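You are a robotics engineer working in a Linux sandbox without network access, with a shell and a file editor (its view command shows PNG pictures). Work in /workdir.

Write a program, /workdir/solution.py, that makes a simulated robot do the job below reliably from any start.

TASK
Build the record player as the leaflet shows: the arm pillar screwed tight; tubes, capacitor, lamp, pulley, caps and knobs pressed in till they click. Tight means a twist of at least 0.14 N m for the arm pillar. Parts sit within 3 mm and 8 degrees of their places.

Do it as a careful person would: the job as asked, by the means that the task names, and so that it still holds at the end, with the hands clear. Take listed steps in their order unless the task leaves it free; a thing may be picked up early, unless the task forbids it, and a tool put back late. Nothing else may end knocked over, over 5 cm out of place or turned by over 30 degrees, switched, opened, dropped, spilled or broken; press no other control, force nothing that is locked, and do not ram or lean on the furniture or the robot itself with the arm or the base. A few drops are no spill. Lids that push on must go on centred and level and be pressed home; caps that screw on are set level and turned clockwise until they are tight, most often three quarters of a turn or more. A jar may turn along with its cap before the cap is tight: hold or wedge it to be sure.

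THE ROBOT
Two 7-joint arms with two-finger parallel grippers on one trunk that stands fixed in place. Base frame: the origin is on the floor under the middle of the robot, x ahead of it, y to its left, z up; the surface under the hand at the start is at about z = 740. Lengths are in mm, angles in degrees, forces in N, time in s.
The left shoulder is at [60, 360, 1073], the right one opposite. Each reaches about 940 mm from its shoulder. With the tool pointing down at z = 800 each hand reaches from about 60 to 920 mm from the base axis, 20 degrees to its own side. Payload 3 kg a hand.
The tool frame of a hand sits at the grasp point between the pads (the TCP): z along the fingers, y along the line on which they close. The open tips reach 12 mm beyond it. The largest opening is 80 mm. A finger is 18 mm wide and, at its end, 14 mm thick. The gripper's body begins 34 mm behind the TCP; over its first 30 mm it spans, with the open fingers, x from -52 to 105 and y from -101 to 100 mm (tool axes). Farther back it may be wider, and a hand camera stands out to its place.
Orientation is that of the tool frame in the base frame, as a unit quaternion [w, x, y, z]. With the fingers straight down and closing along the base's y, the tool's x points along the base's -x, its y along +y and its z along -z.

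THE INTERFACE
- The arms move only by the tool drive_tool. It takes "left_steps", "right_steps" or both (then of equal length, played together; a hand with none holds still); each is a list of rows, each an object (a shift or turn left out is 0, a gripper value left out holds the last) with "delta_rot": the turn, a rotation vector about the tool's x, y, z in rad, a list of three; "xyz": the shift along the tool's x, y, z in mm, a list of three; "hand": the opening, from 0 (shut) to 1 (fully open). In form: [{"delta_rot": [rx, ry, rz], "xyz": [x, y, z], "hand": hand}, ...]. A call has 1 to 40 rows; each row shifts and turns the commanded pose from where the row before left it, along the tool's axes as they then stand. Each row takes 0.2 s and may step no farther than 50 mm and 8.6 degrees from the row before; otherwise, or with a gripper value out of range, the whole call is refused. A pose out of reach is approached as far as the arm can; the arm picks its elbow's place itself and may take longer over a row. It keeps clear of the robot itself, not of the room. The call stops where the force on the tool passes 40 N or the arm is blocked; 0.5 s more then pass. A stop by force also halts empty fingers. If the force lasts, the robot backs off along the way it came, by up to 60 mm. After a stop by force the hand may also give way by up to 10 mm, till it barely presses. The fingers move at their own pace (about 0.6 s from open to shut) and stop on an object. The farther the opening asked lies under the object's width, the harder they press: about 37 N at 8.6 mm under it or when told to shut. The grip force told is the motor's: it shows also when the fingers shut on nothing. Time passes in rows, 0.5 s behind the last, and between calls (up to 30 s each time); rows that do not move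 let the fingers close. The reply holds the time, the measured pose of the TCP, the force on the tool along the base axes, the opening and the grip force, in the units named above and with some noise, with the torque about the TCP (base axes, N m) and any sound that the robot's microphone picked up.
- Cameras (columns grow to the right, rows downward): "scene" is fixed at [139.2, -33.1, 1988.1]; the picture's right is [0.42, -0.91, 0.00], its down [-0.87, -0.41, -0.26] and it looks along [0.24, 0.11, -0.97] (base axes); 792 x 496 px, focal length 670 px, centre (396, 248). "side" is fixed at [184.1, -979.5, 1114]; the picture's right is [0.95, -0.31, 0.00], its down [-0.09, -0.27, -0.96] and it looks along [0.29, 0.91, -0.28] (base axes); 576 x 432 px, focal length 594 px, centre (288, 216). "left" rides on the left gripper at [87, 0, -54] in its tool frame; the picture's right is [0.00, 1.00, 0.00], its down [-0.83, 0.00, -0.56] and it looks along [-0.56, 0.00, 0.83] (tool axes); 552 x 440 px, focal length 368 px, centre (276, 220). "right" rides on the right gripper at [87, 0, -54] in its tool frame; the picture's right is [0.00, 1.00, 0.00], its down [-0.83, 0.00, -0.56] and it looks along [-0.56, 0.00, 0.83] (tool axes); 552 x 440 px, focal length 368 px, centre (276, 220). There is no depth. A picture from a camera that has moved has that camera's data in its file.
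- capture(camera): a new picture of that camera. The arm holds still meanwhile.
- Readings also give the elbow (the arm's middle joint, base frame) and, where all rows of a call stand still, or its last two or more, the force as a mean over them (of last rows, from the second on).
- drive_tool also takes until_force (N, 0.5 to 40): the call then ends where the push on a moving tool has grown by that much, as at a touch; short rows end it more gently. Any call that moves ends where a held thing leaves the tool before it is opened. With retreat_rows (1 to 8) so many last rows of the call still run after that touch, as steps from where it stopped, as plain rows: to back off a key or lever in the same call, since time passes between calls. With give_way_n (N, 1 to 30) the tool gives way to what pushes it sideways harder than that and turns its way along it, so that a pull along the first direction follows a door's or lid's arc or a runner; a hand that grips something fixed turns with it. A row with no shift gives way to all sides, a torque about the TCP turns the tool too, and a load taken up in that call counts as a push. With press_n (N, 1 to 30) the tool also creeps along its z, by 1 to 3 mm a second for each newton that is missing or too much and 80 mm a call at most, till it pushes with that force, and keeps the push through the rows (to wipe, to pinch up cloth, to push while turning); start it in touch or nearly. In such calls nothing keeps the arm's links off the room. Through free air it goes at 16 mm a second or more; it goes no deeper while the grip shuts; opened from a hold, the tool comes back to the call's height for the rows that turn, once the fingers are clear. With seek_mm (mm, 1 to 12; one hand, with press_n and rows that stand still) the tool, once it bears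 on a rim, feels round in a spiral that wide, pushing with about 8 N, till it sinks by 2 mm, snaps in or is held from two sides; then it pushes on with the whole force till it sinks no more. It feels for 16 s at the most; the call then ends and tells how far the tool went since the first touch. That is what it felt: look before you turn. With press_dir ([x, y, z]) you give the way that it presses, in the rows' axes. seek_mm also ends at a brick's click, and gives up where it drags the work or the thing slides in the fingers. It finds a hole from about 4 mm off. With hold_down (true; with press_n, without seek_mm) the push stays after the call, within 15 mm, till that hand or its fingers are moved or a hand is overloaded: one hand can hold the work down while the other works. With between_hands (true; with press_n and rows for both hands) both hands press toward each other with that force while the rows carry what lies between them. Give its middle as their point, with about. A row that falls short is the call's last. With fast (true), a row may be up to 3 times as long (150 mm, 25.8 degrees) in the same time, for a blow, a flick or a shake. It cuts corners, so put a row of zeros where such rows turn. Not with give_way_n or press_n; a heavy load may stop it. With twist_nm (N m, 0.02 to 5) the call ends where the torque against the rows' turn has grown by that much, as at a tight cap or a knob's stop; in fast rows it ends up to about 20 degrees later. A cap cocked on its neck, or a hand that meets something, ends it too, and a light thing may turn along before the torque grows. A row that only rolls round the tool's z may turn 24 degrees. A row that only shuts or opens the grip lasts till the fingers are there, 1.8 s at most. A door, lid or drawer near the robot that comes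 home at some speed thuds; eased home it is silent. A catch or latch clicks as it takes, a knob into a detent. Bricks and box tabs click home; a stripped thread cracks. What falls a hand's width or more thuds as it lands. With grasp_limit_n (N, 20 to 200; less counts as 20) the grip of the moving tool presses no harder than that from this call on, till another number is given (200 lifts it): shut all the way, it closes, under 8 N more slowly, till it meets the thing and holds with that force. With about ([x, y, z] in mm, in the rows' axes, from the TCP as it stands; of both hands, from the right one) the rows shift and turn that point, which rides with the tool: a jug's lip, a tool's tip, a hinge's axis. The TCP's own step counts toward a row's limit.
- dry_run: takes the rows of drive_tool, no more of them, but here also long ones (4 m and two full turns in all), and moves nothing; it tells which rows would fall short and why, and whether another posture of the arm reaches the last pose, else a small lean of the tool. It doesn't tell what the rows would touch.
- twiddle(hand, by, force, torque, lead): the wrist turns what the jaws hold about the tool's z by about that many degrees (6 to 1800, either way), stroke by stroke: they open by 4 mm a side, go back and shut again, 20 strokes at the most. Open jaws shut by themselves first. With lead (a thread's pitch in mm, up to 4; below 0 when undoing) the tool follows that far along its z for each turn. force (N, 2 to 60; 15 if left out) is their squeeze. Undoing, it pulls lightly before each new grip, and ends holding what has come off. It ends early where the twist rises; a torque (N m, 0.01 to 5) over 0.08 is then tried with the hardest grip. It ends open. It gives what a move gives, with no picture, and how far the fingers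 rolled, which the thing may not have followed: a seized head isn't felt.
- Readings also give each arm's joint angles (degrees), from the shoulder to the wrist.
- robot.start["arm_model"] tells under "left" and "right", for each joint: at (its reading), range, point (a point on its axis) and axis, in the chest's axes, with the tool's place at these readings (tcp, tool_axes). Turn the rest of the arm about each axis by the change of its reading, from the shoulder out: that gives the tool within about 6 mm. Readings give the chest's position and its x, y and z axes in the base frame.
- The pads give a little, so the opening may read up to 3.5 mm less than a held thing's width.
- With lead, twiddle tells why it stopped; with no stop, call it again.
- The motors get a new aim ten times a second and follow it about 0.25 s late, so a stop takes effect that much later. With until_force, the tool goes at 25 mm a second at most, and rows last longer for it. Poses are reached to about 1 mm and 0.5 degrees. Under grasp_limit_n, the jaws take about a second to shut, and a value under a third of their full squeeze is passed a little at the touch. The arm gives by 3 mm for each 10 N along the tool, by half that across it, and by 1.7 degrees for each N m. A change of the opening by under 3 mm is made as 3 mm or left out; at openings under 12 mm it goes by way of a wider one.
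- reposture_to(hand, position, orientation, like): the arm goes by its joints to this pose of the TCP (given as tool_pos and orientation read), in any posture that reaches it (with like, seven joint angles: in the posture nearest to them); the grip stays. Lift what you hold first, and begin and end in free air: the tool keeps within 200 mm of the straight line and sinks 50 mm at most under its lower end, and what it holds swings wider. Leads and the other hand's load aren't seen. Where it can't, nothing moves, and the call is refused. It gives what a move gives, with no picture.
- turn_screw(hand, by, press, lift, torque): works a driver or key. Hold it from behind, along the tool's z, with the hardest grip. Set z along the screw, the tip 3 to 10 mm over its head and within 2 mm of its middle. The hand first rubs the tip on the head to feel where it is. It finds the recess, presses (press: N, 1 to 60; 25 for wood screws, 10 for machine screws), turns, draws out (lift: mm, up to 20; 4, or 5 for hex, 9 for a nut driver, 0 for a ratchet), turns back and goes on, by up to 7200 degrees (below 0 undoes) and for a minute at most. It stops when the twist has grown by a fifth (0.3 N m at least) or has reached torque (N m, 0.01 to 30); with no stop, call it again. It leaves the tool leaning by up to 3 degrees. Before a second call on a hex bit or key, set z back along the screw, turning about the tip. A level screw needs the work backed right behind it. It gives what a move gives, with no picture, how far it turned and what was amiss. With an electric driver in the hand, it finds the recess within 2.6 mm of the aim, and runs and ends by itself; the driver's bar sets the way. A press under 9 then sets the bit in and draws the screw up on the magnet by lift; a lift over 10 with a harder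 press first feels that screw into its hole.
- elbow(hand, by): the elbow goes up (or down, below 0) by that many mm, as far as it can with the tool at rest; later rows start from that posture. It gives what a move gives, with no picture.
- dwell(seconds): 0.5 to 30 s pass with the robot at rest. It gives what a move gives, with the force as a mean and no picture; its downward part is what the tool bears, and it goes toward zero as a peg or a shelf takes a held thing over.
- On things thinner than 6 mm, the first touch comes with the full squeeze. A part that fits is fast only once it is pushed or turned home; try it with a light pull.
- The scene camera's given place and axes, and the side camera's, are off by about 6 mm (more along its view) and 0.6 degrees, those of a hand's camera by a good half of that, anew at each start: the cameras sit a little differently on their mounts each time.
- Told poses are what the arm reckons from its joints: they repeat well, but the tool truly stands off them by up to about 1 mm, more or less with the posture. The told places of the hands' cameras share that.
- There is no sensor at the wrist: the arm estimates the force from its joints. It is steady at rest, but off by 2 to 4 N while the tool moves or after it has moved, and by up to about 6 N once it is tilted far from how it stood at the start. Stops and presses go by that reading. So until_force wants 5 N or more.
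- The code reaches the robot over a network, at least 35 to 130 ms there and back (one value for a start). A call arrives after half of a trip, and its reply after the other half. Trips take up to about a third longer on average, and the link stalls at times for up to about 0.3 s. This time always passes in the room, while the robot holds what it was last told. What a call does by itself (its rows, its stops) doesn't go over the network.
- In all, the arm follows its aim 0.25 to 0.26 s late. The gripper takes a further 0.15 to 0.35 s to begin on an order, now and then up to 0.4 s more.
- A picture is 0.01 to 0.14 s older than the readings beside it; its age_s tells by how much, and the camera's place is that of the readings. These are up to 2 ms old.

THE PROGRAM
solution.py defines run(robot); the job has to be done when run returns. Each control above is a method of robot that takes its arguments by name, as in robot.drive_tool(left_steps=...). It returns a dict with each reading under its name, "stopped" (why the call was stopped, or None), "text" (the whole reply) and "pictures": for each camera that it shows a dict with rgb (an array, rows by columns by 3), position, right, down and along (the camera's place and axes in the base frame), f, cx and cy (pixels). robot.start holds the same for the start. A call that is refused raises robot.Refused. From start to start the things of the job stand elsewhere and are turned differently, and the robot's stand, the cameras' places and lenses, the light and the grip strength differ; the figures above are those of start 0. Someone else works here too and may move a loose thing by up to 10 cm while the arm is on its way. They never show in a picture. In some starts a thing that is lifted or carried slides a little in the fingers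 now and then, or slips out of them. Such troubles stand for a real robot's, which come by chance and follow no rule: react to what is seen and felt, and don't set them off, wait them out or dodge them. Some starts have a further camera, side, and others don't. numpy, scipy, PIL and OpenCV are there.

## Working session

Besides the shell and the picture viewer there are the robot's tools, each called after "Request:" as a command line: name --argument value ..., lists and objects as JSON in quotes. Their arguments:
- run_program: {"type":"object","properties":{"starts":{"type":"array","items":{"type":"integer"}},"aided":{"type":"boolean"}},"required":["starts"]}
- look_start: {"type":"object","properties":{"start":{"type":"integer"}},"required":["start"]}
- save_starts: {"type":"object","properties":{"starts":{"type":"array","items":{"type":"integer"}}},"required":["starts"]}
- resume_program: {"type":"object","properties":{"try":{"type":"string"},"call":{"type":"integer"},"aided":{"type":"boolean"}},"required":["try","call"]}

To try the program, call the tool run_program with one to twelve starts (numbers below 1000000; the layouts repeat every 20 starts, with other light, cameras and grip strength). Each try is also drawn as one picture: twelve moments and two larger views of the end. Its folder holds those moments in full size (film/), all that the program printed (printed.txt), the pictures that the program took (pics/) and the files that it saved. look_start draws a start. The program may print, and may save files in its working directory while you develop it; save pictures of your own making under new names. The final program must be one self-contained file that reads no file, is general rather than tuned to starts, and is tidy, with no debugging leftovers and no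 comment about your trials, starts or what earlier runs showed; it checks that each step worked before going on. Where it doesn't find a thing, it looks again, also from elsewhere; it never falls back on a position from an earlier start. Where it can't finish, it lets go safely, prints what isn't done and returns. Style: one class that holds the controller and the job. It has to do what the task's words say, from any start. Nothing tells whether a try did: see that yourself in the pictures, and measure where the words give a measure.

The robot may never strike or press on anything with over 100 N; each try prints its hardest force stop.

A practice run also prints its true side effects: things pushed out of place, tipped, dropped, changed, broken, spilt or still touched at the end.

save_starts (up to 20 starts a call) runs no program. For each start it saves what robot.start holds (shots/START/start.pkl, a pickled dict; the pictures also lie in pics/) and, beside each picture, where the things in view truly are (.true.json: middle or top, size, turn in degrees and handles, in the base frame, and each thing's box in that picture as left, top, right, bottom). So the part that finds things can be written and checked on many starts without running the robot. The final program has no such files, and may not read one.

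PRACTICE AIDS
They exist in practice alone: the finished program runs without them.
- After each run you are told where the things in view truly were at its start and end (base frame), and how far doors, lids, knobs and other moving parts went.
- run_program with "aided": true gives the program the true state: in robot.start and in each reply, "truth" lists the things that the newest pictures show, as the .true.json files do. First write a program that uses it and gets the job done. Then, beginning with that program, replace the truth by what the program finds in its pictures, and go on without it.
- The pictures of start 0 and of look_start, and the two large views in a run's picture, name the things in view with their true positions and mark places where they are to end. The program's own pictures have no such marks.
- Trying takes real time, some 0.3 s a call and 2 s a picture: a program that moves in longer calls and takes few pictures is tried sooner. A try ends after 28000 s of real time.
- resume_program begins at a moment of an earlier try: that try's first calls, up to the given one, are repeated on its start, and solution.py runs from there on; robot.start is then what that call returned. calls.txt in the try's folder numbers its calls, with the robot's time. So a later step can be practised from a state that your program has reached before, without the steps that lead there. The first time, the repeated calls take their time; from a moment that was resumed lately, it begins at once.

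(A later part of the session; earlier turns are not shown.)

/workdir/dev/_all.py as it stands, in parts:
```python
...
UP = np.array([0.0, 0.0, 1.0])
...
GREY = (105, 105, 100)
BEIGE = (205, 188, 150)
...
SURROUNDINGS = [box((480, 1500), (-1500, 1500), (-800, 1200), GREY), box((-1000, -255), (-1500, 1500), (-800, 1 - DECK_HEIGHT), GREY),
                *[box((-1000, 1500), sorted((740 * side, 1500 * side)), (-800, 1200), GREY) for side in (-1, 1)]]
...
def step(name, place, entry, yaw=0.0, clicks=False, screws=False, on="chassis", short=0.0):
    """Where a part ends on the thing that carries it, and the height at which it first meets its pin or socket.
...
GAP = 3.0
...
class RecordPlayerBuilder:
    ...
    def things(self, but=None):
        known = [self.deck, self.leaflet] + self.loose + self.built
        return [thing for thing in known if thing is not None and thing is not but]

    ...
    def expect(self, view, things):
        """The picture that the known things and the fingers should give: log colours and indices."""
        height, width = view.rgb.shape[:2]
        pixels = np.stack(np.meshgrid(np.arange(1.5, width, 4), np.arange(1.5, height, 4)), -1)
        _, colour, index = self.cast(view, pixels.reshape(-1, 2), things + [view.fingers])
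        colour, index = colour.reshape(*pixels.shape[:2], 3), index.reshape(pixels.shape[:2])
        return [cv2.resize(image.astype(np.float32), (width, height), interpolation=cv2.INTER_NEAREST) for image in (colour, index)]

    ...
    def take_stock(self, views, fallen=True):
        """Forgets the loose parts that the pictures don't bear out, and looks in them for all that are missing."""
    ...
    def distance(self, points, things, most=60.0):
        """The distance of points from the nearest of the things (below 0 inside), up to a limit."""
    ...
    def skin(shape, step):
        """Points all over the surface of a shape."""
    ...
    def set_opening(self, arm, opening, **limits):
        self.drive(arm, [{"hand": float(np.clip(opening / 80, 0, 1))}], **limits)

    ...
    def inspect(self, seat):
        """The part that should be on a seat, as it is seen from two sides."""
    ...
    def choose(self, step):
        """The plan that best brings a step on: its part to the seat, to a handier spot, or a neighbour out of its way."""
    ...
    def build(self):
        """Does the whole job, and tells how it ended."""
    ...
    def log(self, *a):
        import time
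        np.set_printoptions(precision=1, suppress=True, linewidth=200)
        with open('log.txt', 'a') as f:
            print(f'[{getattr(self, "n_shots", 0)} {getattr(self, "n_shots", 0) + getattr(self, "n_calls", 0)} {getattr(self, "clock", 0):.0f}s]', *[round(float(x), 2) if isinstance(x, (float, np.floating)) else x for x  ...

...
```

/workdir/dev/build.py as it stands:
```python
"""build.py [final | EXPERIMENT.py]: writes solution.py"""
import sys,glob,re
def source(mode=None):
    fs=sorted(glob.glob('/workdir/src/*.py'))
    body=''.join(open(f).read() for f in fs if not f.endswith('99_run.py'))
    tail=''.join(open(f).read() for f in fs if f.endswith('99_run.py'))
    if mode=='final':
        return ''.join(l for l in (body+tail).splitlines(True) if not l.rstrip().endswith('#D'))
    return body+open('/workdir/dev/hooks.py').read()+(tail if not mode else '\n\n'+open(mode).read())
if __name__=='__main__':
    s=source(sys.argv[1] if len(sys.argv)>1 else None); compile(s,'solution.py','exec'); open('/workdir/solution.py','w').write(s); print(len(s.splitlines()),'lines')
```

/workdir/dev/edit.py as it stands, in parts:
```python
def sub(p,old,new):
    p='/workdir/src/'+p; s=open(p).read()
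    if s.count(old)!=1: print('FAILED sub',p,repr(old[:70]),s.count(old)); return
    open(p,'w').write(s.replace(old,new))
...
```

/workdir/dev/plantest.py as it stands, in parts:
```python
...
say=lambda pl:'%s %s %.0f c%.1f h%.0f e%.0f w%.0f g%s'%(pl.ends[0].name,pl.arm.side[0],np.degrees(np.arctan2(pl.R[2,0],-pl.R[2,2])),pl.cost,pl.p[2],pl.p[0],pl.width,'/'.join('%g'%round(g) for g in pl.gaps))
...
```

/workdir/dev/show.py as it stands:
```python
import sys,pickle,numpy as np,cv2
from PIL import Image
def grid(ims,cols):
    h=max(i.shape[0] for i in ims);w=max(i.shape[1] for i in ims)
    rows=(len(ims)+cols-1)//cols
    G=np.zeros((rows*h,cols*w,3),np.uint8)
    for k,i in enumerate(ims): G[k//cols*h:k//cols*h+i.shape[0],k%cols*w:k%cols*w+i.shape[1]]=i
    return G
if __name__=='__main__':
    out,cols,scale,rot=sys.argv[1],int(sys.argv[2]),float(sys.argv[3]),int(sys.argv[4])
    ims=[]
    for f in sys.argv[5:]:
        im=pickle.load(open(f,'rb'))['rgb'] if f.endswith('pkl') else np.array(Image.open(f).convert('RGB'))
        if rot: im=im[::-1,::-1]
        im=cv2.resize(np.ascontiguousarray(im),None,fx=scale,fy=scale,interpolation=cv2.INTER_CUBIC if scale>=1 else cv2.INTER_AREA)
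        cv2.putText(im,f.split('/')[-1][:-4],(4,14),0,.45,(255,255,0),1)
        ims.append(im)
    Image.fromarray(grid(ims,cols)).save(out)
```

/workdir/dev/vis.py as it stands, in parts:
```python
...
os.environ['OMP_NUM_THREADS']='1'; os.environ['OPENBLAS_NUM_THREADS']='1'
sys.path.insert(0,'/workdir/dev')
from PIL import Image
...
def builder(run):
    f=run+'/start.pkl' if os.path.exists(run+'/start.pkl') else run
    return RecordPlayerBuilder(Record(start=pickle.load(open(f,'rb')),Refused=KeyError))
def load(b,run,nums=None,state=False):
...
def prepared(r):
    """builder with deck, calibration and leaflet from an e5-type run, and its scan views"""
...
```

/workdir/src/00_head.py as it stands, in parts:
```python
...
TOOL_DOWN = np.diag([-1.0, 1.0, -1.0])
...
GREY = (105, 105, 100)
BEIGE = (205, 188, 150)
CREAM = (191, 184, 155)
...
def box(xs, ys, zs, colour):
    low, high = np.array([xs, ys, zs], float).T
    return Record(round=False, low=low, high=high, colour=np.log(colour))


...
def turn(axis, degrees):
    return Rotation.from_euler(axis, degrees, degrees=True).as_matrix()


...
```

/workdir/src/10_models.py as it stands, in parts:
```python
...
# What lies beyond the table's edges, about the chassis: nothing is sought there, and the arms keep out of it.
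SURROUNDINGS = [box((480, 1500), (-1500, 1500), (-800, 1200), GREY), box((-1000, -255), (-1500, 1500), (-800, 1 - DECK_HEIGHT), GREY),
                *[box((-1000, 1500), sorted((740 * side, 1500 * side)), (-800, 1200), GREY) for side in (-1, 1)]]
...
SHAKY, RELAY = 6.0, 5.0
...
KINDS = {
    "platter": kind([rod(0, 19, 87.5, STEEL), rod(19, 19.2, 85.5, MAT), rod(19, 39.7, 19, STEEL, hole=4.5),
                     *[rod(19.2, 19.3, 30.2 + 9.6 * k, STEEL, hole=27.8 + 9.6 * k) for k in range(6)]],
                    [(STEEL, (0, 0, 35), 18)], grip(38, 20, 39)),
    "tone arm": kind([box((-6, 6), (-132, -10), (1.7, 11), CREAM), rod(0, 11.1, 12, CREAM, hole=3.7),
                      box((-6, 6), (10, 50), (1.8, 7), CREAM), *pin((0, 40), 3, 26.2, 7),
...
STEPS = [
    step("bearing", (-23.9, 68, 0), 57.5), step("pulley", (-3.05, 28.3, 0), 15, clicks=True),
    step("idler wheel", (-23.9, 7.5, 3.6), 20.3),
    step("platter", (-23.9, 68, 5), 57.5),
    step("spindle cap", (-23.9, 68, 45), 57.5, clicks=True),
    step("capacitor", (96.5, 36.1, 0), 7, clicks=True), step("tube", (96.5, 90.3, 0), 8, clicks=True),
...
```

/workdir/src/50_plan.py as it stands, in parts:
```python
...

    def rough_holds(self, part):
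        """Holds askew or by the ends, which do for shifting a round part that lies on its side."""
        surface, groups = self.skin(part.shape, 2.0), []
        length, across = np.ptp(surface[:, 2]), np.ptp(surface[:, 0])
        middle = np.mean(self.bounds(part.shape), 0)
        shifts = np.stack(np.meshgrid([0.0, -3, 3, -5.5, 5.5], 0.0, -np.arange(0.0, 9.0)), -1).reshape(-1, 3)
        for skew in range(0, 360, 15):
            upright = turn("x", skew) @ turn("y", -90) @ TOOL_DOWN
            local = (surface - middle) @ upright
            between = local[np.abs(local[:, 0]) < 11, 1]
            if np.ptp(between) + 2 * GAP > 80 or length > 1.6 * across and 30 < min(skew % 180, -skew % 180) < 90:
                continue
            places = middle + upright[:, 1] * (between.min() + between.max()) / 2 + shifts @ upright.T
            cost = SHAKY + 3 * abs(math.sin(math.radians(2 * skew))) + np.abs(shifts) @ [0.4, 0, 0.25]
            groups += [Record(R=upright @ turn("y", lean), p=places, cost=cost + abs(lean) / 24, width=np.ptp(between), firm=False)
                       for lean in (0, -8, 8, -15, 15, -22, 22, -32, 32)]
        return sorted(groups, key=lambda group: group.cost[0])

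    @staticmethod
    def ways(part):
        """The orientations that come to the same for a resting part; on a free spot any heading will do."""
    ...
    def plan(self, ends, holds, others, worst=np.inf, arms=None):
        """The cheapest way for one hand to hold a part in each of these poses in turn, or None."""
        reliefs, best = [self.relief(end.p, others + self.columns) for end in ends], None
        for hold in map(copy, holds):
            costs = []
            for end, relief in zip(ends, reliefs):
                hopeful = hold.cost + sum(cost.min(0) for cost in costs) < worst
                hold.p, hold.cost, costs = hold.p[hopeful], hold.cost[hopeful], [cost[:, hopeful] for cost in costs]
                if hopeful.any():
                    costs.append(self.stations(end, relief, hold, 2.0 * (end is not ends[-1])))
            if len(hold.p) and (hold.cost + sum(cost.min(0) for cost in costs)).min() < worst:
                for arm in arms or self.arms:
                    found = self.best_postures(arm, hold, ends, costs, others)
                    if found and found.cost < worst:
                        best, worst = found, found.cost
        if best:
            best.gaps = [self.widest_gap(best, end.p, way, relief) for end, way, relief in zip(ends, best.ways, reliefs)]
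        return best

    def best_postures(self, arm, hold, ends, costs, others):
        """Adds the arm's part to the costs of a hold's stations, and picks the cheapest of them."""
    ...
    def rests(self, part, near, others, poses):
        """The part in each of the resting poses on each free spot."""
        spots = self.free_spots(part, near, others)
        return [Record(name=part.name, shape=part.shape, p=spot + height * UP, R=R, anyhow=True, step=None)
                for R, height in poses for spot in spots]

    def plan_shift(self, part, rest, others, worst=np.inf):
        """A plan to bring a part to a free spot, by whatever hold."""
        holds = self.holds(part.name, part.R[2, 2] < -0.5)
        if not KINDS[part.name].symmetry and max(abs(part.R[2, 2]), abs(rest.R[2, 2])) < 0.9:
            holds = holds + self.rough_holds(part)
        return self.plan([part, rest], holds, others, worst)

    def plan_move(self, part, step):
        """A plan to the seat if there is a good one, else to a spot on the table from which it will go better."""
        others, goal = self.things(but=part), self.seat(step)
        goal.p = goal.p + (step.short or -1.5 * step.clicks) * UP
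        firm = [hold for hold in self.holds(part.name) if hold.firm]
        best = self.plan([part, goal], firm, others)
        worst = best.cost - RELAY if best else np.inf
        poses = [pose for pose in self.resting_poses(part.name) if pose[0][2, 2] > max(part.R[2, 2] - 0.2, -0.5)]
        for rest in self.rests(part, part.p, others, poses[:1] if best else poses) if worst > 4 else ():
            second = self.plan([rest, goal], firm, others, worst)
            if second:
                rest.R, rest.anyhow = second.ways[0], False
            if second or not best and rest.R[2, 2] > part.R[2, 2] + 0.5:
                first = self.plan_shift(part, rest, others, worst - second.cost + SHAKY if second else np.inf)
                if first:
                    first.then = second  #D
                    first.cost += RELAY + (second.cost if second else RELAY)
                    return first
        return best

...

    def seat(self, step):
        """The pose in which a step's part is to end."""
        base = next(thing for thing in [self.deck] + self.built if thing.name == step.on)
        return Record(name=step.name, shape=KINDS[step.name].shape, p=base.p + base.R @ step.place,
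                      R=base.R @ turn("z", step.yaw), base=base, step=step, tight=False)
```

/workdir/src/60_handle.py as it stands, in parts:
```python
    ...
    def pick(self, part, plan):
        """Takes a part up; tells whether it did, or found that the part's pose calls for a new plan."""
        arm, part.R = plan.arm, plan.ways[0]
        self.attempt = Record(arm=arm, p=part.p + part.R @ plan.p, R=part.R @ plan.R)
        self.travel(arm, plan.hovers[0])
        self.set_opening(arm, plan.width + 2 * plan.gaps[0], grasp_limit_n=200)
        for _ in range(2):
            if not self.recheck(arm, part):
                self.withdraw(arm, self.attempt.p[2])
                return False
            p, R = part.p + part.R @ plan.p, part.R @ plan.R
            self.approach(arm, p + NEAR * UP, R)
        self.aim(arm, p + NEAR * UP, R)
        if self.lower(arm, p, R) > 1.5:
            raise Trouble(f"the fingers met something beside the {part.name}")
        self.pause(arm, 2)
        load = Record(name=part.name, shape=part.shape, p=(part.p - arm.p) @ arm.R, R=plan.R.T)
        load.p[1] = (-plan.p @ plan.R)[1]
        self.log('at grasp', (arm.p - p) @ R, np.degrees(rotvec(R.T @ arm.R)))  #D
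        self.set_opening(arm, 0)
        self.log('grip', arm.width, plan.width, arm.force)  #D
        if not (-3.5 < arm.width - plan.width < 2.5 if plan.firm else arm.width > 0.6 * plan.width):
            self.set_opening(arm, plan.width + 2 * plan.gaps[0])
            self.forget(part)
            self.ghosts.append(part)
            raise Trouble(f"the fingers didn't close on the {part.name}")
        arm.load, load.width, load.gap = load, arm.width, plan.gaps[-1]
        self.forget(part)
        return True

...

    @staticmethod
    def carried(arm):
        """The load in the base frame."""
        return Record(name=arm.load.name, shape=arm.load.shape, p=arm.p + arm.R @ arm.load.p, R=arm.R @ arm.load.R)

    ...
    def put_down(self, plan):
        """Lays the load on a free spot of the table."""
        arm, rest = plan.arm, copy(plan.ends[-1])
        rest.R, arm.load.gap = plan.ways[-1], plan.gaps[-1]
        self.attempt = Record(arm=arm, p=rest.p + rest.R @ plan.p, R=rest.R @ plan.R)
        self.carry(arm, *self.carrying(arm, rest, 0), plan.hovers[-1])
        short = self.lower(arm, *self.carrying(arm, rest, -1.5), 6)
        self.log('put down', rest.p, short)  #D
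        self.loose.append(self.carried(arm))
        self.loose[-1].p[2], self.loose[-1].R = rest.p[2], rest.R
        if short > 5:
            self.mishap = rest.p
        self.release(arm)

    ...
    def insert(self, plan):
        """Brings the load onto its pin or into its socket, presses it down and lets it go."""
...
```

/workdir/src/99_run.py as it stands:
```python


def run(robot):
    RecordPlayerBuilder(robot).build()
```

```bash
cd /workdir; cat > dev/t.py <<'E'
from vis import *
for s in range(0,20,2):
    r=(glob.glob(f'runs/009_start{s}')+glob.glob(f'runs/010_start{s}'))[0]; b,W=prepared(r)
    b.surroundings=[Record(shape=SURROUNDINGS,p=b.deck.p,R=b.deck.R)]
    out=[]
    for w in load(b,r,range(9,19),True)[::3]:
        ex,idx=b.expect(w,[b.deck]+([b.leaflet] if b.leaflet else [])+b.surroundings); seen=np.log(w.rgb+8)
        t=np.median(seen[idx<0],0); d=np.median(seen[np.isclose(ex[...,0],math.log(BEIGE[0]),atol=.01)],0)
        out.append((np.exp(d-t)*GREY).round().astype(int).tolist())
    print(s,out,np.exp(t).round())
E
python dev/t.py
```

```text
0 [[181, 177, 154], [186, 183, 160], [190, 184, 161], [176, 172, 150]] [103.  99.  92.]
2 [[179, 174, 153], [184, 182, 161], [167, 164, 146], [180, 176, 155]] [108. 104.  98.]
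4 [[193, 187, 164], [188, 182, 158], [181, 178, 158], [164, 161, 145]] [126. 118. 107.]
6 [[176, 170, 148], [188, 184, 160], [171, 167, 148], [168, 164, 144]] [100.  99.  93.]
8 [[173, 166, 146], [176, 171, 149], [159, 156, 138], [157, 153, 134]] [107. 101.  90.]
10 [[190, 183, 161], [180, 176, 155], [176, 174, 154], [173, 172, 154]] [129. 122. 112.]
12 [[193, 188, 165], [190, 187, 165], [184, 181, 161], [165, 163, 144]] [102.  96.  87.]
14 [[208, 201, 175], [161, 159, 141], [176, 172, 152], [170, 168, 147]] [99. 95. 87.]
16 [[183, 177, 154], [190, 186, 164], [191, 186, 166], [161, 158, 141]] [115. 112. 105.]
18 [[184, 178, 155], [197, 195, 171], [183, 179, 161], [177, 173, 153]] [120. 116. 109.]
```

```bash
cd /workdir; cat > /tmp/e.py <<'E'
import sys; sys.path.insert(0,'/workdir/dev'); from edit import *
sub('00_head.py','BEIGE = (205, 188, 150)','BEIGE = (186, 181, 158)')
sub('10_models.py','box((-1000, -255),','box((-1000, -240),') if False else None
import re
for f in ('00_head.py','10_models.py'):
    s=open('/workdir/src/'+f).read(); open('/workdir/src/'+f,'w').write(s.replace('box((-1000, -255),','box((-1000, -239),'))
cut('50_plan.py','    def rough_holds(self, part):','    @staticmethod\n    def ways(part):','''    def rough_holds(self, part):
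        """Holds from above at any heading, askew or by the ends, which do for shifting a part however it lies."""
        R, groups = self.ways(part)[0], []
        surface, axis = self.skin(part.shape, 2.0) @ R.T, R[:, 2 if abs(R[2, 2]) < 0.9 else 0]
        height = max(surface[:, 2].mean(), surface[:, 2].max() - 28)
        upper = surface[surface[:, 2] > height - 12]
        middle = np.r_[upper[:, :2].mean(0), height]
        uprights = turn("z", np.arange(0, 360, 15.0)[:, None] + math.degrees(math.atan2(axis[1], axis[0]))) @ TOOL_DOWN
        spans = np.array([np.percentile(local[np.abs(local[:, 0]) < 11, 1], [0, 100]) for local in (upper - middle) @ uprights])
        widths = np.ptp(spans, axis=1)
        excesses = widths - ndimage.minimum_filter(widths, 7, mode="wrap")
        shifts = np.stack(np.meshgrid([0.0, -3, 3, -5.5, 5.5], 0.0, -np.arange(0.0, 9.0)), -1).reshape(-1, 3)
        for upright, span, width, excess in zip(uprights, spans, widths, excesses):
            places = (middle + (shifts + [0, span.mean(), 0]) @ upright.T) @ R
            cost = SHAKY + excess / 6 + np.abs(shifts) @ [0.4, 0, 0.25]
            groups += [Record(R=R.T @ upright @ turn("y", lean), p=places, cost=cost + abs(lean) / 24, width=width, firm=False)
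                       for lean in (0, -8, 8, -15, 15, -22, 22, -32, 32) if excess < 19 and width + 2 * GAP < 80]
        return sorted(groups, key=lambda group: group.cost[0])

''')
cut('50_plan.py','    def plan_shift(self','    def plan_move(self','''    def plan_shift(self, part, rest, others, rough, worst=np.inf):
        """A plan to bring a part to a free spot, if need be by a rough hold."""
        holds = self.holds(part.name, part.R[2, 2] < -0.5) + (self.rough_holds(part) if rough else [])
        return self.plan([part, rest], holds, others, worst)

''')
sub('50_plan.py','''                first = self.plan_shift(part, rest, others, worst - second.cost + SHAKY if second else np.inf)
''','''                rolls = not KINDS[part.name].symmetry and max(abs(part.R[2, 2]), abs(rest.R[2, 2])) < 0.2
                first = self.plan_shift(part, rest, others, rolls, worst - second.cost + SHAKY if second else np.inf)
''')
cut('50_plan.py','        return best\n\n    def plan_clearing','    def seat(self','''        return best or self.plan_away(part, part.p)

    def plan_away(self, part, place):
        """A plan to bring a part, as it lies, to a free spot away from a place; it has to be found anew there."""
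        others, R = self.things(but=part), self.ways(part)[0]
        for rest in self.rests(part, part.p, others, [(R, -(self.skin(part.shape, 2.0) @ R[2]).min())]):
            plan = np.linalg.norm(rest.p - place) > 150 and self.plan_shift(part, rest, others, True)
            if plan:
                plan.cost, plan.firm = plan.cost + 3 * RELAY, False
                return plan
        return None

    def plan_clearing(self, part):
        """A plan to take away the nearest loose neighbour of a part that the hand can't get at."""
        gaps = [(self.distance(self.middle(part)[None], [other], 200.0)[0], other) for other in self.loose if other is not part]
        plans = (self.plan_away(other, part.p) for gap, other in sorted(gaps, key=lambda item: item[0]) if gap < 130)
        return next(filter(None, plans), None)

''')
sub('60_handle.py','if plan.firm else arm.width > 0.6 * plan.width):','if plan.firm else arm.width > 3):')
sub('60_handle.py','''        self.loose.append(self.carried(arm))
        self.loose[-1].p[2], self.loose[-1].R = rest.p[2], rest.R
        if short > 5:
            self.mishap = rest.p
''','''        if plan.firm and short < 5:
            self.loose.append(self.carried(arm))
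            self.loose[-1].p[2], self.loose[-1].R = rest.p[2], rest.R
        else:
            self.mishap = rest.p
''')
E
python /tmp/e.py; grep -n "\-239" src/*.py | cut -c1-60; cat dev/inspecttest.py; cat > dev/t.py <<'E'
from vis import *
r='runs/022_start7'; b=builder(r); b.log=print
W=load(b,r,[107,108],True); k=W[0].d['built']; b.loose=b.loose[:len(b.loose)-k]; b.built=[]
for st in STEPS[:k]: b.built.append(b.seat(st))
b.surroundings=[Record(shape=SURROUNDINGS,p=b.deck.p,R=b.deck.R)]
t0=time.time(); b.take_stock(W); print(time.time()-t0)
p=b.loose[-1]; print(p.name,b.middle(p),np.array(p.terms))
for a in b.arms: a.q=a.rest
from plantest import say
t0=time.time(); pl=b.choose(STEPS[k]); print(say(pl),pl.ends[-1].p,pl.ends[-1].R[2],time.time()-t0)
E
timeout 500 python dev/t.py
```

```text
src/10_models.py:27:SURROUNDINGS = [box((480, 1500), (-1500,
from vis import *
S={}
for r in sys.argv[1:]:
    b=builder(r); b.log=lambda *a: None
    F=sorted(glob.glob(r+'/shot_*look_twice.pkl')); N=[int(os.path.basename(f).split('_')[1]) for f in F]
    done=set()
    for n in N:
        if n+1 not in N or n in done: continue
        done.add(n+1)
        W=load(b,r,[n,n+1],True); k=W[0].d['built']
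        if k in done and k>15: continue
        if k>15: done.add(k)
        parts=b.loose; b.loose=parts[:len(parts)-k]; b.built=[]
        for st in STEPS[:k]: b.built.append(b.seat(st))
        b.look_twice=lambda *a: [copy(w) for w in W]
        for j,st in enumerate(STEPS):
            if st.clicks and st.name!='lamp' or st.on!='chassis' and k<16 or j<k-1 and st.name in('bearing','idler wheel'): continue
            seat=b.built[j] if j<k else b.seat(st)
            if not all(b.in_frame(w,b.project(w,b.middle(seat)),60) and np.linalg.norm(w.p-b.middle(seat))<260 for w in W): continue
            if j>k and st.name in('bearing','idler wheel'): continue
            s=b.inspect(seat)
            if not s.share: continue
            S.setdefault((st.name,j<k),[]).append((s.sure,s.share,s.height,s.aside,s.askew,n,int(r.split('start')[1])))
for key in sorted(S):
    v=np.array(S[key]); print(key,len(v),'sure',np.percentile(v[:,0],[0,50,100]),'share',np.percentile(v[:,1],[0,50,100]),*(['h',np.percentile(v[:,2],[0,50,100]),'aside',v[:,3].max().round(1),'askew',v[:,4].max().round(1),'worst',v[v[:,1].argmin(),5:]] if key[1] else []))
found transformer [414.63 -84.41 827.14] [ 0.53  0.83 -0.14] 0.4055209170244416
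stock 2 missing []
99.64605498313904
transformer [431.29 -74.18 824.33] [0.72 0.61 0.78 2.  ]
transformer r 180 c23.0 h19 e3 w43 g8/8 [434.77 300.24 765.41] [ 0.53  0.83 -0.14] 115.56829953193665
```

```bash
cd /workdir; cat > dev/x_drop.py <<'E'
TRIES = 12
class Dropper(RecordPlayerBuilder):
    fuse = None
    def hazard(self, arm, q):
        self.last_way = q
        return super().hazard(arm, q)
    def carry(self, arm, p, R, like):
        if not self.dropped and self.rng.random() < 0.45:
            self.fuse, self.dropped = -self.rng.uniform(0.25, 1.0), True
        try:
            super().carry(arm, p, R, like)
        finally:
            self.fuse = None
    def follow(self, arm, places, ways, **stops):
        import inspect
        if self.fuse is not None and inspect.stack()[1].function == 'carry':
            if self.fuse < 0:
                self.fuse = max(1, int(-self.fuse * (len(self.last_way) - 1)))
            if self.fuse <= len(places):
                super().follow(arm, places[:self.fuse], ways[:self.fuse])
                self.log('DROP', arm.load.name, self.middle(self.carried(arm)) - self.deck.p)
                self.set_opening(arm, arm.width + 10)
                self.set_opening(arm, 0)
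                self.log('STILL HELD')
                return {'stopped': 'held'}
            self.fuse -= len(places)
        return super().follow(arm, places, ways, **stops)
    def install(self, step):
        self.dropped = False
        if not hasattr(self, 'rng'):
            self.rng = np.random.default_rng(int(abs(self.deck.p[0] * 1000)))
        try:
            super().install(step)
        except (Trouble, StopIteration) as t:
            self.log('GAVE UP', step.name, t); print('GAVE UP', step.name, t)
            self.lost = getattr(self, 'lost', Counter()) + Counter([step.name] * (step.name in self.missing()))
    def missing(self):
        return super().missing() - getattr(self, 'lost', Counter())

def run(robot):
    Dropper(robot).build()
E
python dev/build.py dev/x_drop.py; timeout 400 python dev/inspecttest.py runs/022_start3 runs/022_start9
```

```text
1954 lines
('arm pillar', False) 3 sure [0.06 0.08 0.08] share [0.1  0.13 0.14]
('arm pillar', True) 5 sure [0.4  0.44 0.64] share [0.56 0.7  0.85] h [0.42 1.83 4.83] aside 0.8 askew 0.5 worst [108.   9.]
('arm rest', True) 5 sure [0.27 0.38 0.41] share [0.56 0.59 0.75] h [-1.39  0.4   1.95] aside 1.1 askew 2.8 worst [144.   3.]
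('bearing', True) 2 sure [0.54 0.6  0.67] share [0.73 0.79 0.85] h [-0.26 -0.07  0.12] aside 0.6 askew 1.3 worst [39.  9.]
('counterweight', False) 1 sure [0.1 0.1 0.1] share [0.32 0.32 0.32]
('counterweight', True) 1 sure [0.46 0.46 0.46] share [0.63 0.63 0.63] h [0.05 0.05 0.05] aside 0.5 askew 1.6 worst [150.   3.]
('idler wheel', True) 2 sure [0.62 0.64 0.65] share [0.85 0.87 0.88] h [0.63 0.76 0.9 ] aside 0.6 askew 0.8 worst [51.  3.]
('lamp', False) 1 sure [0.06 0.06 0.06] share [0.19 0.19 0.19]
('lamp', True) 6 sure [0.47 0.55 0.64] share [0.77 0.85 0.92] h [0.4  0.89 1.39] aside 0.4 askew 0.8 worst [108.   9.]
('platter', False) 4 sure [0.04 0.06 0.08] share [0.11 0.15 0.18]
('platter', True) 2 sure [0.65 0.67 0.68] share [0.92 0.94 0.95] h [0.02 0.26 0.49] aside 0.7 askew 0.6 worst [55.  9.]
('tone arm', False) 7 sure [0.12 0.18 0.19] share [0.16 0.22 0.24]
('tone arm', True) 1 sure [0.56 0.56 0.56] share [0.65 0.65 0.65] h [1.65 1.65 1.65] aside 0.5 askew 0.8 worst [144.   3.]
('transformer', False) 2 sure [0.11 0.11 0.11] share [0.31 0.32 0.33]
('transformer', True) 2 sure [0.5  0.53 0.56] share [0.75 0.78 0.81] h [-0.89 -0.31  0.28] aside 1.1 askew 0.7 worst [87.  9.]
```

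Request:
run_program --starts '[10,11,12,13,14,15]' --aided true

```text
start 10: the program did not end by itself; ended at 13542 s after 6415 calls; force stops 1, the hardest at 40 N; side effects: none; picture: runs/023_start10/film.png
truly, at the start (base frame, mm): idler wheel middle [549.0, 189.0, 745.0], turned -90.0 degrees; platter bearing middle [477.0, 111.0, 750.0], turned -156.0 degrees; platter middle [748.0, 372.0, 760.0], turned -74.0 degrees; output transformer middle [841.0, -409.0, 760.0], turned -79.0 degrees; arm rest middle [734.0, -454.0, 762.0], turned 31.0 degrees; tone arm middle [773.0, -326.0, 753.0], turned 98.0 degrees; counterweight middle [729.0, -249.0, 747.0], turned 5.0 degrees; motor pulley middle [547.0, 441.0, 749.0], turned -121.0 degrees; spindle cap middle [854.0, 137.0, 748.0], turned -111.0 degrees; amplifier tube middle [475.0, 36.0, 755.0], turned 92.0 degrees; amplifier tube middle [545.0, 352.0, 755.0], turned 57.0 degrees; capacitor middle [503.0, -453.0, 756.0], turned 143.0 degrees; pilot lamp middle [859.0, -80.0, 749.0], turned 49.0 degrees; arm pillar middle [492.0, -165.0, 753.0], turned 51.0 degrees; pivot cap middle [809.0, -249.0, 748.0], turned 175.0 degrees; control knob middle [713.0, -532.0, 749.0], turned -119.0 degrees
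truly, at the end (base frame, mm): idler wheel middle [663.0, -18.0, 811.0], turned -123.0 degrees; platter bearing middle [669.0, 43.0, 812.0], turned -121.0 degrees; platter middle [680.0, -58.0, 826.0], turned -108.0 degrees; output transformer middle [638.0, 191.0, 760.0], turned -179.0 degrees; arm rest middle [624.0, -171.0, 824.0], turned 90.0 degrees; tone arm middle [593.0, -301.0, 747.0], turned 43.0 degrees; counterweight middle [729.0, -249.0, 747.0], turned 5.0 degrees; motor pulley middle [686.0, 2.0, 811.0], turned 148.0 degrees; spindle cap middle [911.0, 50.0, 755.0], turned 106.0 degrees; amplifier tube middle [528.0, -27.0, 755.0], turned 4.0 degrees; amplifier tube middle [790.0, 54.0, 839.0], turned -32.0 degrees; capacitor middle [785.0, -1.0, 830.0], turned -85.0 degrees; pilot lamp middle [859.0, -80.0, 749.0], turned 49.0 degrees; arm pillar middle [733.0, -173.0, 832.0], turned 133.0 degrees; pivot cap middle [809.0, -249.0, 748.0], turned 175.0 degrees; control knob middle [553.0, -349.0, 749.0], turned -76.0 degrees
nob: the transformer slipped out of the fingers
speed knob: the hand met something on its way
speed knob: the speed knob stands on the rim of its seat
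speed knob: the speed knob stands on the rim of its seat
speed knob: the speed knob stands on the rim of its seat
speed knob: the hand met something on its way
speed knob: the speed knob stands on the rim of its seat
speed knob: the speed knob stands on the rim of its seat
speed knob: the hand met something on its way
speed knob: the speed knob stands on the rim of its seat
speed knob: the speed knob stands on the rim of its seat
speed knob: the speed knob stands on the rim of its seat
GAVE UP speed knob the speed knob stands on the rim of its seat
control knob: the speed knob slipped out of the fingers
control knob: the control knob stands on the rim of its seat
control knob: the control knob stands on the rim of its seat
control knob: the control knob stands on the rim of its seat
control knob: the control knob stands on the rim of its seat
control knob: the control knob stands on the rim of its seat
control knob: the control knob stands on the rim of its seat
control knob: the control knob stands on the rim of its seat
control knob: the control knob stands on the rim of its seat
control knob: the control knob stands on the rim of its seat
control knob: the control knob stands on the rim of its seat
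control knob: the control knob stands on the rim of its seat
GAVE UP control knob the control knob stands on the rim of its seat
control knob: the control knob isn't on its seat
control knob: the fingers met something beside the control knob
control knob: the fingers met something beside the control knob
control knob: the control knob isn't on its seat
control knob: the control knob isn't on its seat
control knob: the control knob slipped out of the fingers
GAVE UP control knob the control knob slipped out of the fingers
arm pillar: the arm pillar isn't on its seat
arm pillar: the arm pillar slipped out of the fingers
arm pillar: the arm pillar isn't where it was
arm pillar: the arm pillar isn't on its seat
arm pillar: the arm pillar isn't on its seat
arm pillar: the arm pillar isn't on its seat
arm pillar: the arm pillar isn't on its seat
arm pillar: the arm pillar isn't on its seat
arm pillar: the arm pillar isn't where it was
GAVE UP arm pillar the arm pillar isn't where it was
tone arm: the tone arm slipped out of the fingers
tone arm: the tone arm isn't to be found
tone arm: the tone arm isn't to be found

start 11: the program ran to its end; ended at 2918 s after 1826 calls; force stops 0; side effects: none; picture: runs/023_start11/film.png
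truly, at the start (base frame, mm): idler wheel middle [472.0, 417.0, 745.0], turned 94.0 degrees; platter bearing middle [531.0, 434.0, 750.0], turned -114.0 degrees; platter middle [675.0, 390.0, 760.0], turned -88.0 degrees; output transformer middle [540.0, -109.0, 760.0], turned -176.0 degrees; arm rest middle [482.0, -410.0, 762.0], turned -127.0 degrees; tone arm middle [844.0, -228.0, 753.0], turned 162.0 degrees; counterweight middle [506.0, 39.0, 747.0], turned -64.0 degrees; motor pulley middle [474.0, 292.0, 749.0], turned 156.0 degrees; spindle cap middle [505.0, 349.0, 748.0], turned -64.0 degrees; amplifier tube middle [674.0, 574.0, 755.0], turned -149.0 degrees; amplifier tube middle [553.0, 562.0, 755.0], turned -86.0 degrees; capacitor middle [594.0, -287.0, 756.0], turned -71.0 degrees; pilot lamp middle [663.0, -312.0, 749.0], turned 145.0 degrees; arm pillar middle [660.0, -131.0, 753.0], turned 11.0 degrees; pivot cap middle [524.0, -221.0, 748.0], turned 87.0 degrees; control knob middle [518.0, 112.0, 749.0], turned 107.0 degrees
truly, at the end (base frame, mm): idler wheel middle [651.0, 108.0, 811.0], turned 171.0 degrees; platter bearing middle [651.0, 168.0, 812.0], turned 96.0 degrees; platter middle [651.0, 167.0, 827.0], turned -118.0 degrees; output transformer middle [767.0, 72.0, 822.0], turned -90.0 degrees; arm rest middle [625.0, -22.0, 824.0], turned -91.0 degrees; tone arm middle [678.0, -22.0, 851.0], turned -91.0 degrees; counterweight middle [777.0, -23.0, 854.0], turned -95.0 degrees; motor pulley middle [672.0, 128.0, 811.0], turned 88.0 degrees; spindle cap middle [651.0, 168.0, 855.0], turned -105.0 degrees; amplifier tube middle [771.0, 240.0, 839.0], turned 90.0 degrees; amplifier tube middle [771.0, 190.0, 839.0], turned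 80.0 degrees; capacitor middle [772.0, 138.0, 831.0], turned 80.0 degrees; pilot lamp middle [711.0, 40.0, 814.0], turned -71.0 degrees; arm pillar middle [737.0, -22.0, 832.0], turned -15.0 degrees; pivot cap middle [737.0, -22.0, 859.0], turned 136.0 degrees; control knob middle [575.0, 40.0, 811.0], turned -11.0 degrees
pulley: the pulley slipped out of the fingers
idler wheel: the idler wheel slipped out of the fingers
spindle cap: the spindle cap slipped out of the fingers
capacitor: the arm was stopped while it carried the capacitor
speed knob: the speed knob slipped out of the fingers
control knob: the control knob slipped out of the fingers
control knob: the control knob isn't where it was
All 18 parts are fitted; the arm pillar was tightened to 0.25 N m.

start 12: the program ran to its end; ended at 5378 s after 3250 calls; force stops 1, the hardest at 42 N; side effects: none; picture: runs/023_start12/film.png
truly, at the start (base frame, mm): idler wheel middle [620.0, 370.0, 745.0], turned 78.0 degrees; platter bearing middle [426.0, 152.0, 750.0], turned 122.0 degrees; platter middle [576.0, 204.0, 760.0], turned 177.0 degrees; output transformer middle [471.0, -537.0, 760.0], turned -179.0 degrees; arm rest middle [371.0, -505.0, 762.0], turned -97.0 degrees; tone arm middle [469.0, -316.0, 753.0], turned 93.0 degrees; counterweight middle [561.0, -475.0, 747.0], turned -134.0 degrees; motor pulley middle [406.0, 7.0, 749.0], turned 154.0 degrees; spindle cap middle [440.0, 257.0, 748.0], turned -24.0 degrees; amplifier tube middle [492.0, 363.0, 755.0], turned 115.0 degrees; amplifier tube middle [544.0, 362.0, 755.0], turned 91.0 degrees; capacitor middle [743.0, -425.0, 756.0], turned -126.0 degrees; pilot lamp middle [430.0, -438.0, 749.0], turned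 -17.0 degrees; arm pillar middle [762.0, -319.0, 753.0], turned -59.0 degrees; pivot cap middle [626.0, -403.0, 748.0], turned -170.0 degrees; control knob middle [396.0, -76.0, 749.0], turned -41.0 degrees
truly, at the end (base frame, mm): idler wheel middle [511.0, -64.0, 831.0], turned -21.0 degrees; platter bearing middle [551.0, -32.0, 812.0], turned 41.0 degrees; platter middle [551.0, -32.0, 827.0], turned 105.0 degrees; output transformer middle [667.0, -128.0, 822.0], turned 90.0 degrees; arm rest middle [526.0, -224.0, 824.0], turned -90.0 degrees; tone arm middle [579.0, -231.0, 855.0], turned -82.0 degrees; counterweight middle [677.0, -216.0, 852.0], turned -86.0 degrees; motor pulley middle [572.0, -72.0, 811.0], turned -126.0 degrees; spindle cap middle [551.0, -32.0, 855.0], turned -44.0 degrees; amplifier tube middle [671.0, -10.0, 839.0], turned 50.0 degrees; amplifier tube middle [671.0, 40.0, 839.0], turned 49.0 degrees; capacitor middle [672.0, -66.0, 831.0], turned -93.0 degrees; pilot lamp middle [611.0, -160.0, 814.0], turned -45.0 degrees; arm pillar middle [637.0, -222.0, 832.0], turned -28.0 degrees; pivot cap middle [637.0, -222.0, 860.0], turned -140.0 degrees; control knob middle [475.0, -160.0, 811.0], turned 12.0 degrees
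idler wheel: the idler wheel slipped out of the fingers
idler wheel: the idler wheel isn't to be found
idler wheel: there is no way to take the idler wheel
idler wheel: the idler wheel isn't to be found
GAVE UP idler wheel the idler wheel isn't to be found
capacitor: the capacitor slipped out of the fingers
lamp: the lamp slipped out of the fingers
transformer: the transformer slipped out of the fingers
transformer: the transformer stands on the rim of its seat
speed knob: the speed knob slipped out of the fingers
speed knob: there is no way to take the speed knob
speed knob: the speed knob isn't where it was
speed knob: the speed knob isn't to be found
GAVE UP speed knob the speed knob isn't to be found
control knob: the control knob slipped out of the fingers
arm rest: the arm was stopped while it carried the arm rest
arm rest: the arm rest slipped out of the fingers
arm rest: the arm rest slipped out of the fingers
counterweight: the counterweight slipped out of the fingers
counterweight: the counterweight isn't on its seat
counterweight: the counterweight isn't where it was
counterweight: the counterweight isn't where it was
counterweight: there is no way to take the counterweight
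GAVE UP counterweight there is no way to take the counterweight
All 18 parts are fitted; the arm pillar was tightened to 0.25 N m.

start 13: the program ran to its end; ended at 4663 s after 2880 calls; force stops 1, the hardest at 40 N; side effects: none; picture: runs/023_start13/film.png
truly, at the start (base frame, mm): idler wheel middle [503.0, 331.0, 745.0], turned 174.0 degrees; platter bearing middle [556.0, 465.0, 750.0], turned -43.0 degrees; platter middle [760.0, 334.0, 760.0], turned -87.0 degrees; output transformer middle [801.0, -410.0, 760.0], turned -143.0 degrees; arm rest middle [599.0, -281.0, 762.0], turned -127.0 degrees; tone arm middle [576.0, -221.0, 753.0], turned -87.0 degrees; counterweight middle [499.0, -308.0, 747.0], turned -68.0 degrees; motor pulley middle [454.0, 406.0, 749.0], turned 109.0 degrees; spindle cap middle [467.0, -9.0, 748.0], turned -7.0 degrees; amplifier tube middle [605.0, 283.0, 755.0], turned -18.0 degrees; amplifier tube middle [448.0, 69.0, 755.0], turned -47.0 degrees; capacitor middle [554.0, -466.0, 756.0], turned -10.0 degrees; pilot lamp middle [493.0, -404.0, 749.0], turned 174.0 degrees; arm pillar middle [727.0, -480.0, 753.0], turned -78.0 degrees; pivot cap middle [451.0, -100.0, 748.0], turned -26.0 degrees; control knob middle [540.0, -377.0, 749.0], turned 164.0 degrees
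truly, at the end (base frame, mm): idler wheel middle [601.0, 7.0, 811.0], turned 66.0 degrees; platter bearing middle [601.0, 68.0, 812.0], turned -93.0 degrees; platter middle [601.0, 68.0, 827.0], turned -106.0 degrees; output transformer middle [717.0, -29.0, 822.0], turned -90.0 degrees; arm rest middle [575.0, -122.0, 824.0], turned -90.0 degrees; tone arm middle [627.0, -121.0, 851.0], turned -91.0 degrees; counterweight middle [727.0, -122.0, 854.0], turned 99.0 degrees; motor pulley middle [622.0, 28.0, 811.0], turned 59.0 degrees; spindle cap middle [585.0, 16.0, 834.0], turned 86.0 degrees; amplifier tube middle [721.0, 90.0, 839.0], turned -78.0 degrees; amplifier tube middle [721.0, 140.0, 839.0], turned 55.0 degrees; capacitor middle [720.0, 37.0, 831.0], turned -65.0 degrees; pilot lamp middle [661.0, -60.0, 814.0], turned -33.0 degrees; arm pillar middle [687.0, -122.0, 832.0], turned 149.0 degrees; pivot cap middle [687.0, -122.0, 859.0], turned -26.0 degrees; control knob middle [525.0, -60.0, 811.0], turned -156.0 degrees
pulley: the pulley slipped out of the fingers
idler wheel: the idler wheel slipped out of the fingers
spindle cap: the spindle cap slipped out of the fingers
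spindle cap: the spindle cap isn't to be found
spindle cap: the spindle cap isn't to be found
spindle cap: the spindle cap isn't to be found
GAVE UP spindle cap the spindle cap isn't to be found
tube: the tube slipped out of the fingers
lamp: the lamp slipped out of the fingers
transformer: the transformer slipped out of the fingers
speed knob: the speed knob slipped out of the fingers
speed knob: there is no way to take the speed knob
speed knob: there is no way to take the speed knob
speed knob: there is no way to take the speed knob
GAVE UP speed knob there is no way to take the speed knob
control knob: the control knob slipped out of the fingers
arm pillar: the arm pillar slipped out of the fingers
arm pillar: the tone arm isn't where it was
arm rest: the arm rest slipped out of the fingers
tone arm: the tone arm slipped out of the fingers
counterweight: the counterweight slipped out of the fingers
counterweight: there is no way to take the counterweight
All 18 parts are fitted; the arm pillar was tightened to 0.25 N m.

start 14: the program ran to its end; ended at 5866 s after 3296 calls; force stops 0; side effects: none; picture: runs/023_start14/film.png
truly, at the start (base frame, mm): idler wheel middle [555.0, 347.0, 745.0], turned 37.0 degrees; platter bearing middle [758.0, 342.0, 750.0], turned 48.0 degrees; platter middle [728.0, 198.0, 760.0], turned -94.0 degrees; output transformer middle [759.0, -353.0, 760.0], turned 68.0 degrees; arm rest middle [731.0, -610.0, 762.0], turned 156.0 degrees; tone arm middle [838.0, -440.0, 753.0], turned 6.0 degrees; counterweight middle [699.0, -329.0, 747.0], turned 40.0 degrees; motor pulley middle [518.0, 62.0, 749.0], turned -42.0 degrees; spindle cap middle [572.0, 192.0, 748.0], turned -93.0 degrees; amplifier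 tube middle [508.0, 143.0, 755.0], turned -65.0 degrees; amplifier tube middle [675.0, 372.0, 755.0], turned -4.0 degrees; capacitor middle [510.0, -222.0, 756.0], turned 103.0 degrees; pilot lamp middle [466.0, -408.0, 749.0], turned 46.0 degrees; arm pillar middle [556.0, -316.0, 753.0], turned -80.0 degrees; pivot cap middle [640.0, -380.0, 748.0], turned -129.0 degrees; control knob middle [544.0, -427.0, 749.0], turned -146.0 degrees
truly, at the end (base frame, mm): idler wheel middle [651.0, -92.0, 811.0], turned -72.0 degrees; platter bearing middle [651.0, -32.0, 812.0], turned -127.0 degrees; platter middle [723.0, 161.0, 760.0], turned -99.0 degrees; output transformer middle [767.0, -129.0, 822.0], turned 90.0 degrees; arm rest middle [625.0, -222.0, 824.0], turned 90.0 degrees; tone arm middle [680.0, -207.0, 850.0], turned -104.0 degrees; counterweight middle [893.0, -185.0, 747.0], turned 179.0 degrees; motor pulley middle [672.0, -72.0, 811.0], turned 79.0 degrees; spindle cap middle [651.0, -32.0, 855.0], turned -134.0 degrees; amplifier tube middle [771.0, -10.0, 839.0], turned 100.0 degrees; amplifier tube middle [715.0, 193.0, 774.0], turned -76.0 degrees; capacitor middle [771.0, -64.0, 830.0], turned 126.0 degrees; pilot lamp middle [711.0, -160.0, 814.0], turned -91.0 degrees; arm pillar middle [737.0, -222.0, 832.0], turned -54.0 degrees; pivot cap middle [737.0, -222.0, 859.0], turned -119.0 degrees; control knob middle [575.0, -160.0, 811.0], turned -65.0 degrees
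bearing: the bearing slipped out of the fingers
pulley: the pulley slipped out of the fingers
platter: the platter slipped out of the fingers
platter: the platter isn't to be found
platter: the platter isn't to be found
platter: the platter isn't to be found
GAVE UP platter the platter isn't to be found
capacitor: the fingers met something beside the capacitor
capacitor: the capacitor slipped out of the fingers
tube: the tube slipped out of the fingers
tube: the tube isn't where it was
tube: there is no way to take the tube
tube: there is no way to take the tube
tube: the tube isn't to be found
GAVE UP tube the tube isn't to be found
speed knob: the speed knob slipped out of the fingers
control knob: the control knob slipped out of the fingers
arm rest: the arm rest slipped out of the fingers
tone arm: the tone arm slipped out of the fingers
counterweight: the counterweight slipped out of the fingers
counterweight: the counterweight isn't on its seat
counterweight: the counterweight isn't on its seat
counterweight: there is no way to take the counterweight
counterweight: there is no way to take the counterweight
GAVE UP counterweight there is no way to take the counterweight
All 18 parts are fitted; the arm pillar was tightened to 0.25 N m.

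start 15: the program ran to its end; ended at 3405 s after 1920 calls; force stops 0; side effects: none; picture: runs/023_start15/film.png
truly, at the start (base frame, mm): idler wheel middle [453.0, 223.0, 745.0], turned 30.0 degrees; platter bearing middle [394.0, 264.0, 750.0], turned 112.0 degrees; platter middle [699.0, 424.0, 760.0], turned -86.0 degrees; output transformer middle [501.0, -438.0, 760.0], turned 142.0 degrees; arm rest middle [404.0, -147.0, 762.0], turned -151.0 degrees; tone arm middle [548.0, -213.0, 753.0], turned -95.0 degrees; counterweight middle [701.0, -502.0, 747.0], turned -58.0 degrees; motor pulley middle [366.0, 219.0, 749.0], turned 25.0 degrees; spindle cap middle [637.0, 233.0, 748.0], turned 122.0 degrees; amplifier tube middle [538.0, 436.0, 755.0], turned 23.0 degrees; amplifier tube middle [558.0, 229.0, 755.0], turned 36.0 degrees; capacitor middle [561.0, -288.0, 756.0], turned -25.0 degrees; pilot lamp middle [400.0, -311.0, 749.0], turned 59.0 degrees; arm pillar middle [681.0, -370.0, 753.0], turned 113.0 degrees; pivot cap middle [412.0, -89.0, 748.0], turned -33.0 degrees; control knob middle [388.0, -396.0, 749.0], turned 86.0 degrees
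truly, at the end (base frame, mm): idler wheel middle [551.0, 7.0, 811.0], turned -10.0 degrees; platter bearing middle [552.0, 67.0, 812.0], turned 61.0 degrees; platter middle [552.0, 68.0, 827.0], turned -116.0 degrees; output transformer middle [668.0, -28.0, 822.0], turned -90.0 degrees; arm rest middle [525.0, -122.0, 824.0], turned -90.0 degrees; tone arm middle [589.0, -156.0, 850.0], turned -55.0 degrees; counterweight middle [677.0, -119.0, 809.0], turned 138.0 degrees; motor pulley middle [572.0, 28.0, 811.0], turned -11.0 degrees; spindle cap middle [551.0, 68.0, 855.0], turned 75.0 degrees; amplifier tube middle [671.0, 90.0, 839.0], turned 70.0 degrees; amplifier tube middle [605.0, 199.0, 755.0], turned -78.0 degrees; capacitor middle [671.0, 35.0, 831.0], turned -101.0 degrees; pilot lamp middle [611.0, -60.0, 814.0], turned 144.0 degrees; arm pillar middle [637.0, -122.0, 832.0], turned -31.0 degrees; pivot cap middle [637.0, -122.0, 859.0], turned 79.0 degrees; control knob middle [475.0, -60.0, 811.0], turned -104.0 degrees
bearing: the bearing isn't where it was
spindle cap: the spindle cap slipped out of the fingers
tube: the tube slipped out of the fingers
tube: there is no way to take the tube
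tube: there is no way to take the tube
tube: there is no way to take the tube
GAVE UP tube there is no way to take the tube
lamp: the lamp slipped out of the fingers
transformer: the arm was stopped while it carried the transformer
transformer: the hand met something on its way
control knob: the control knob slipped out of the fingers
counterweight: the counterweight slipped out of the fingers
counterweight: the counterweight isn't where it was
counterweight: the counterweight isn't on its seat
counterweight: the counterweight isn't on its seat
counterweight: the counterweight isn't on its seat
counterweight: the counterweight isn't on its seat
counterweight: there is no way to take the counterweight
GAVE UP counterweight there is no way to take the counterweight
pivot cap: the pivot cap slipped out of the fingers
All 18 parts are fitted; the arm pillar was tightened to 0.25 N m.
```

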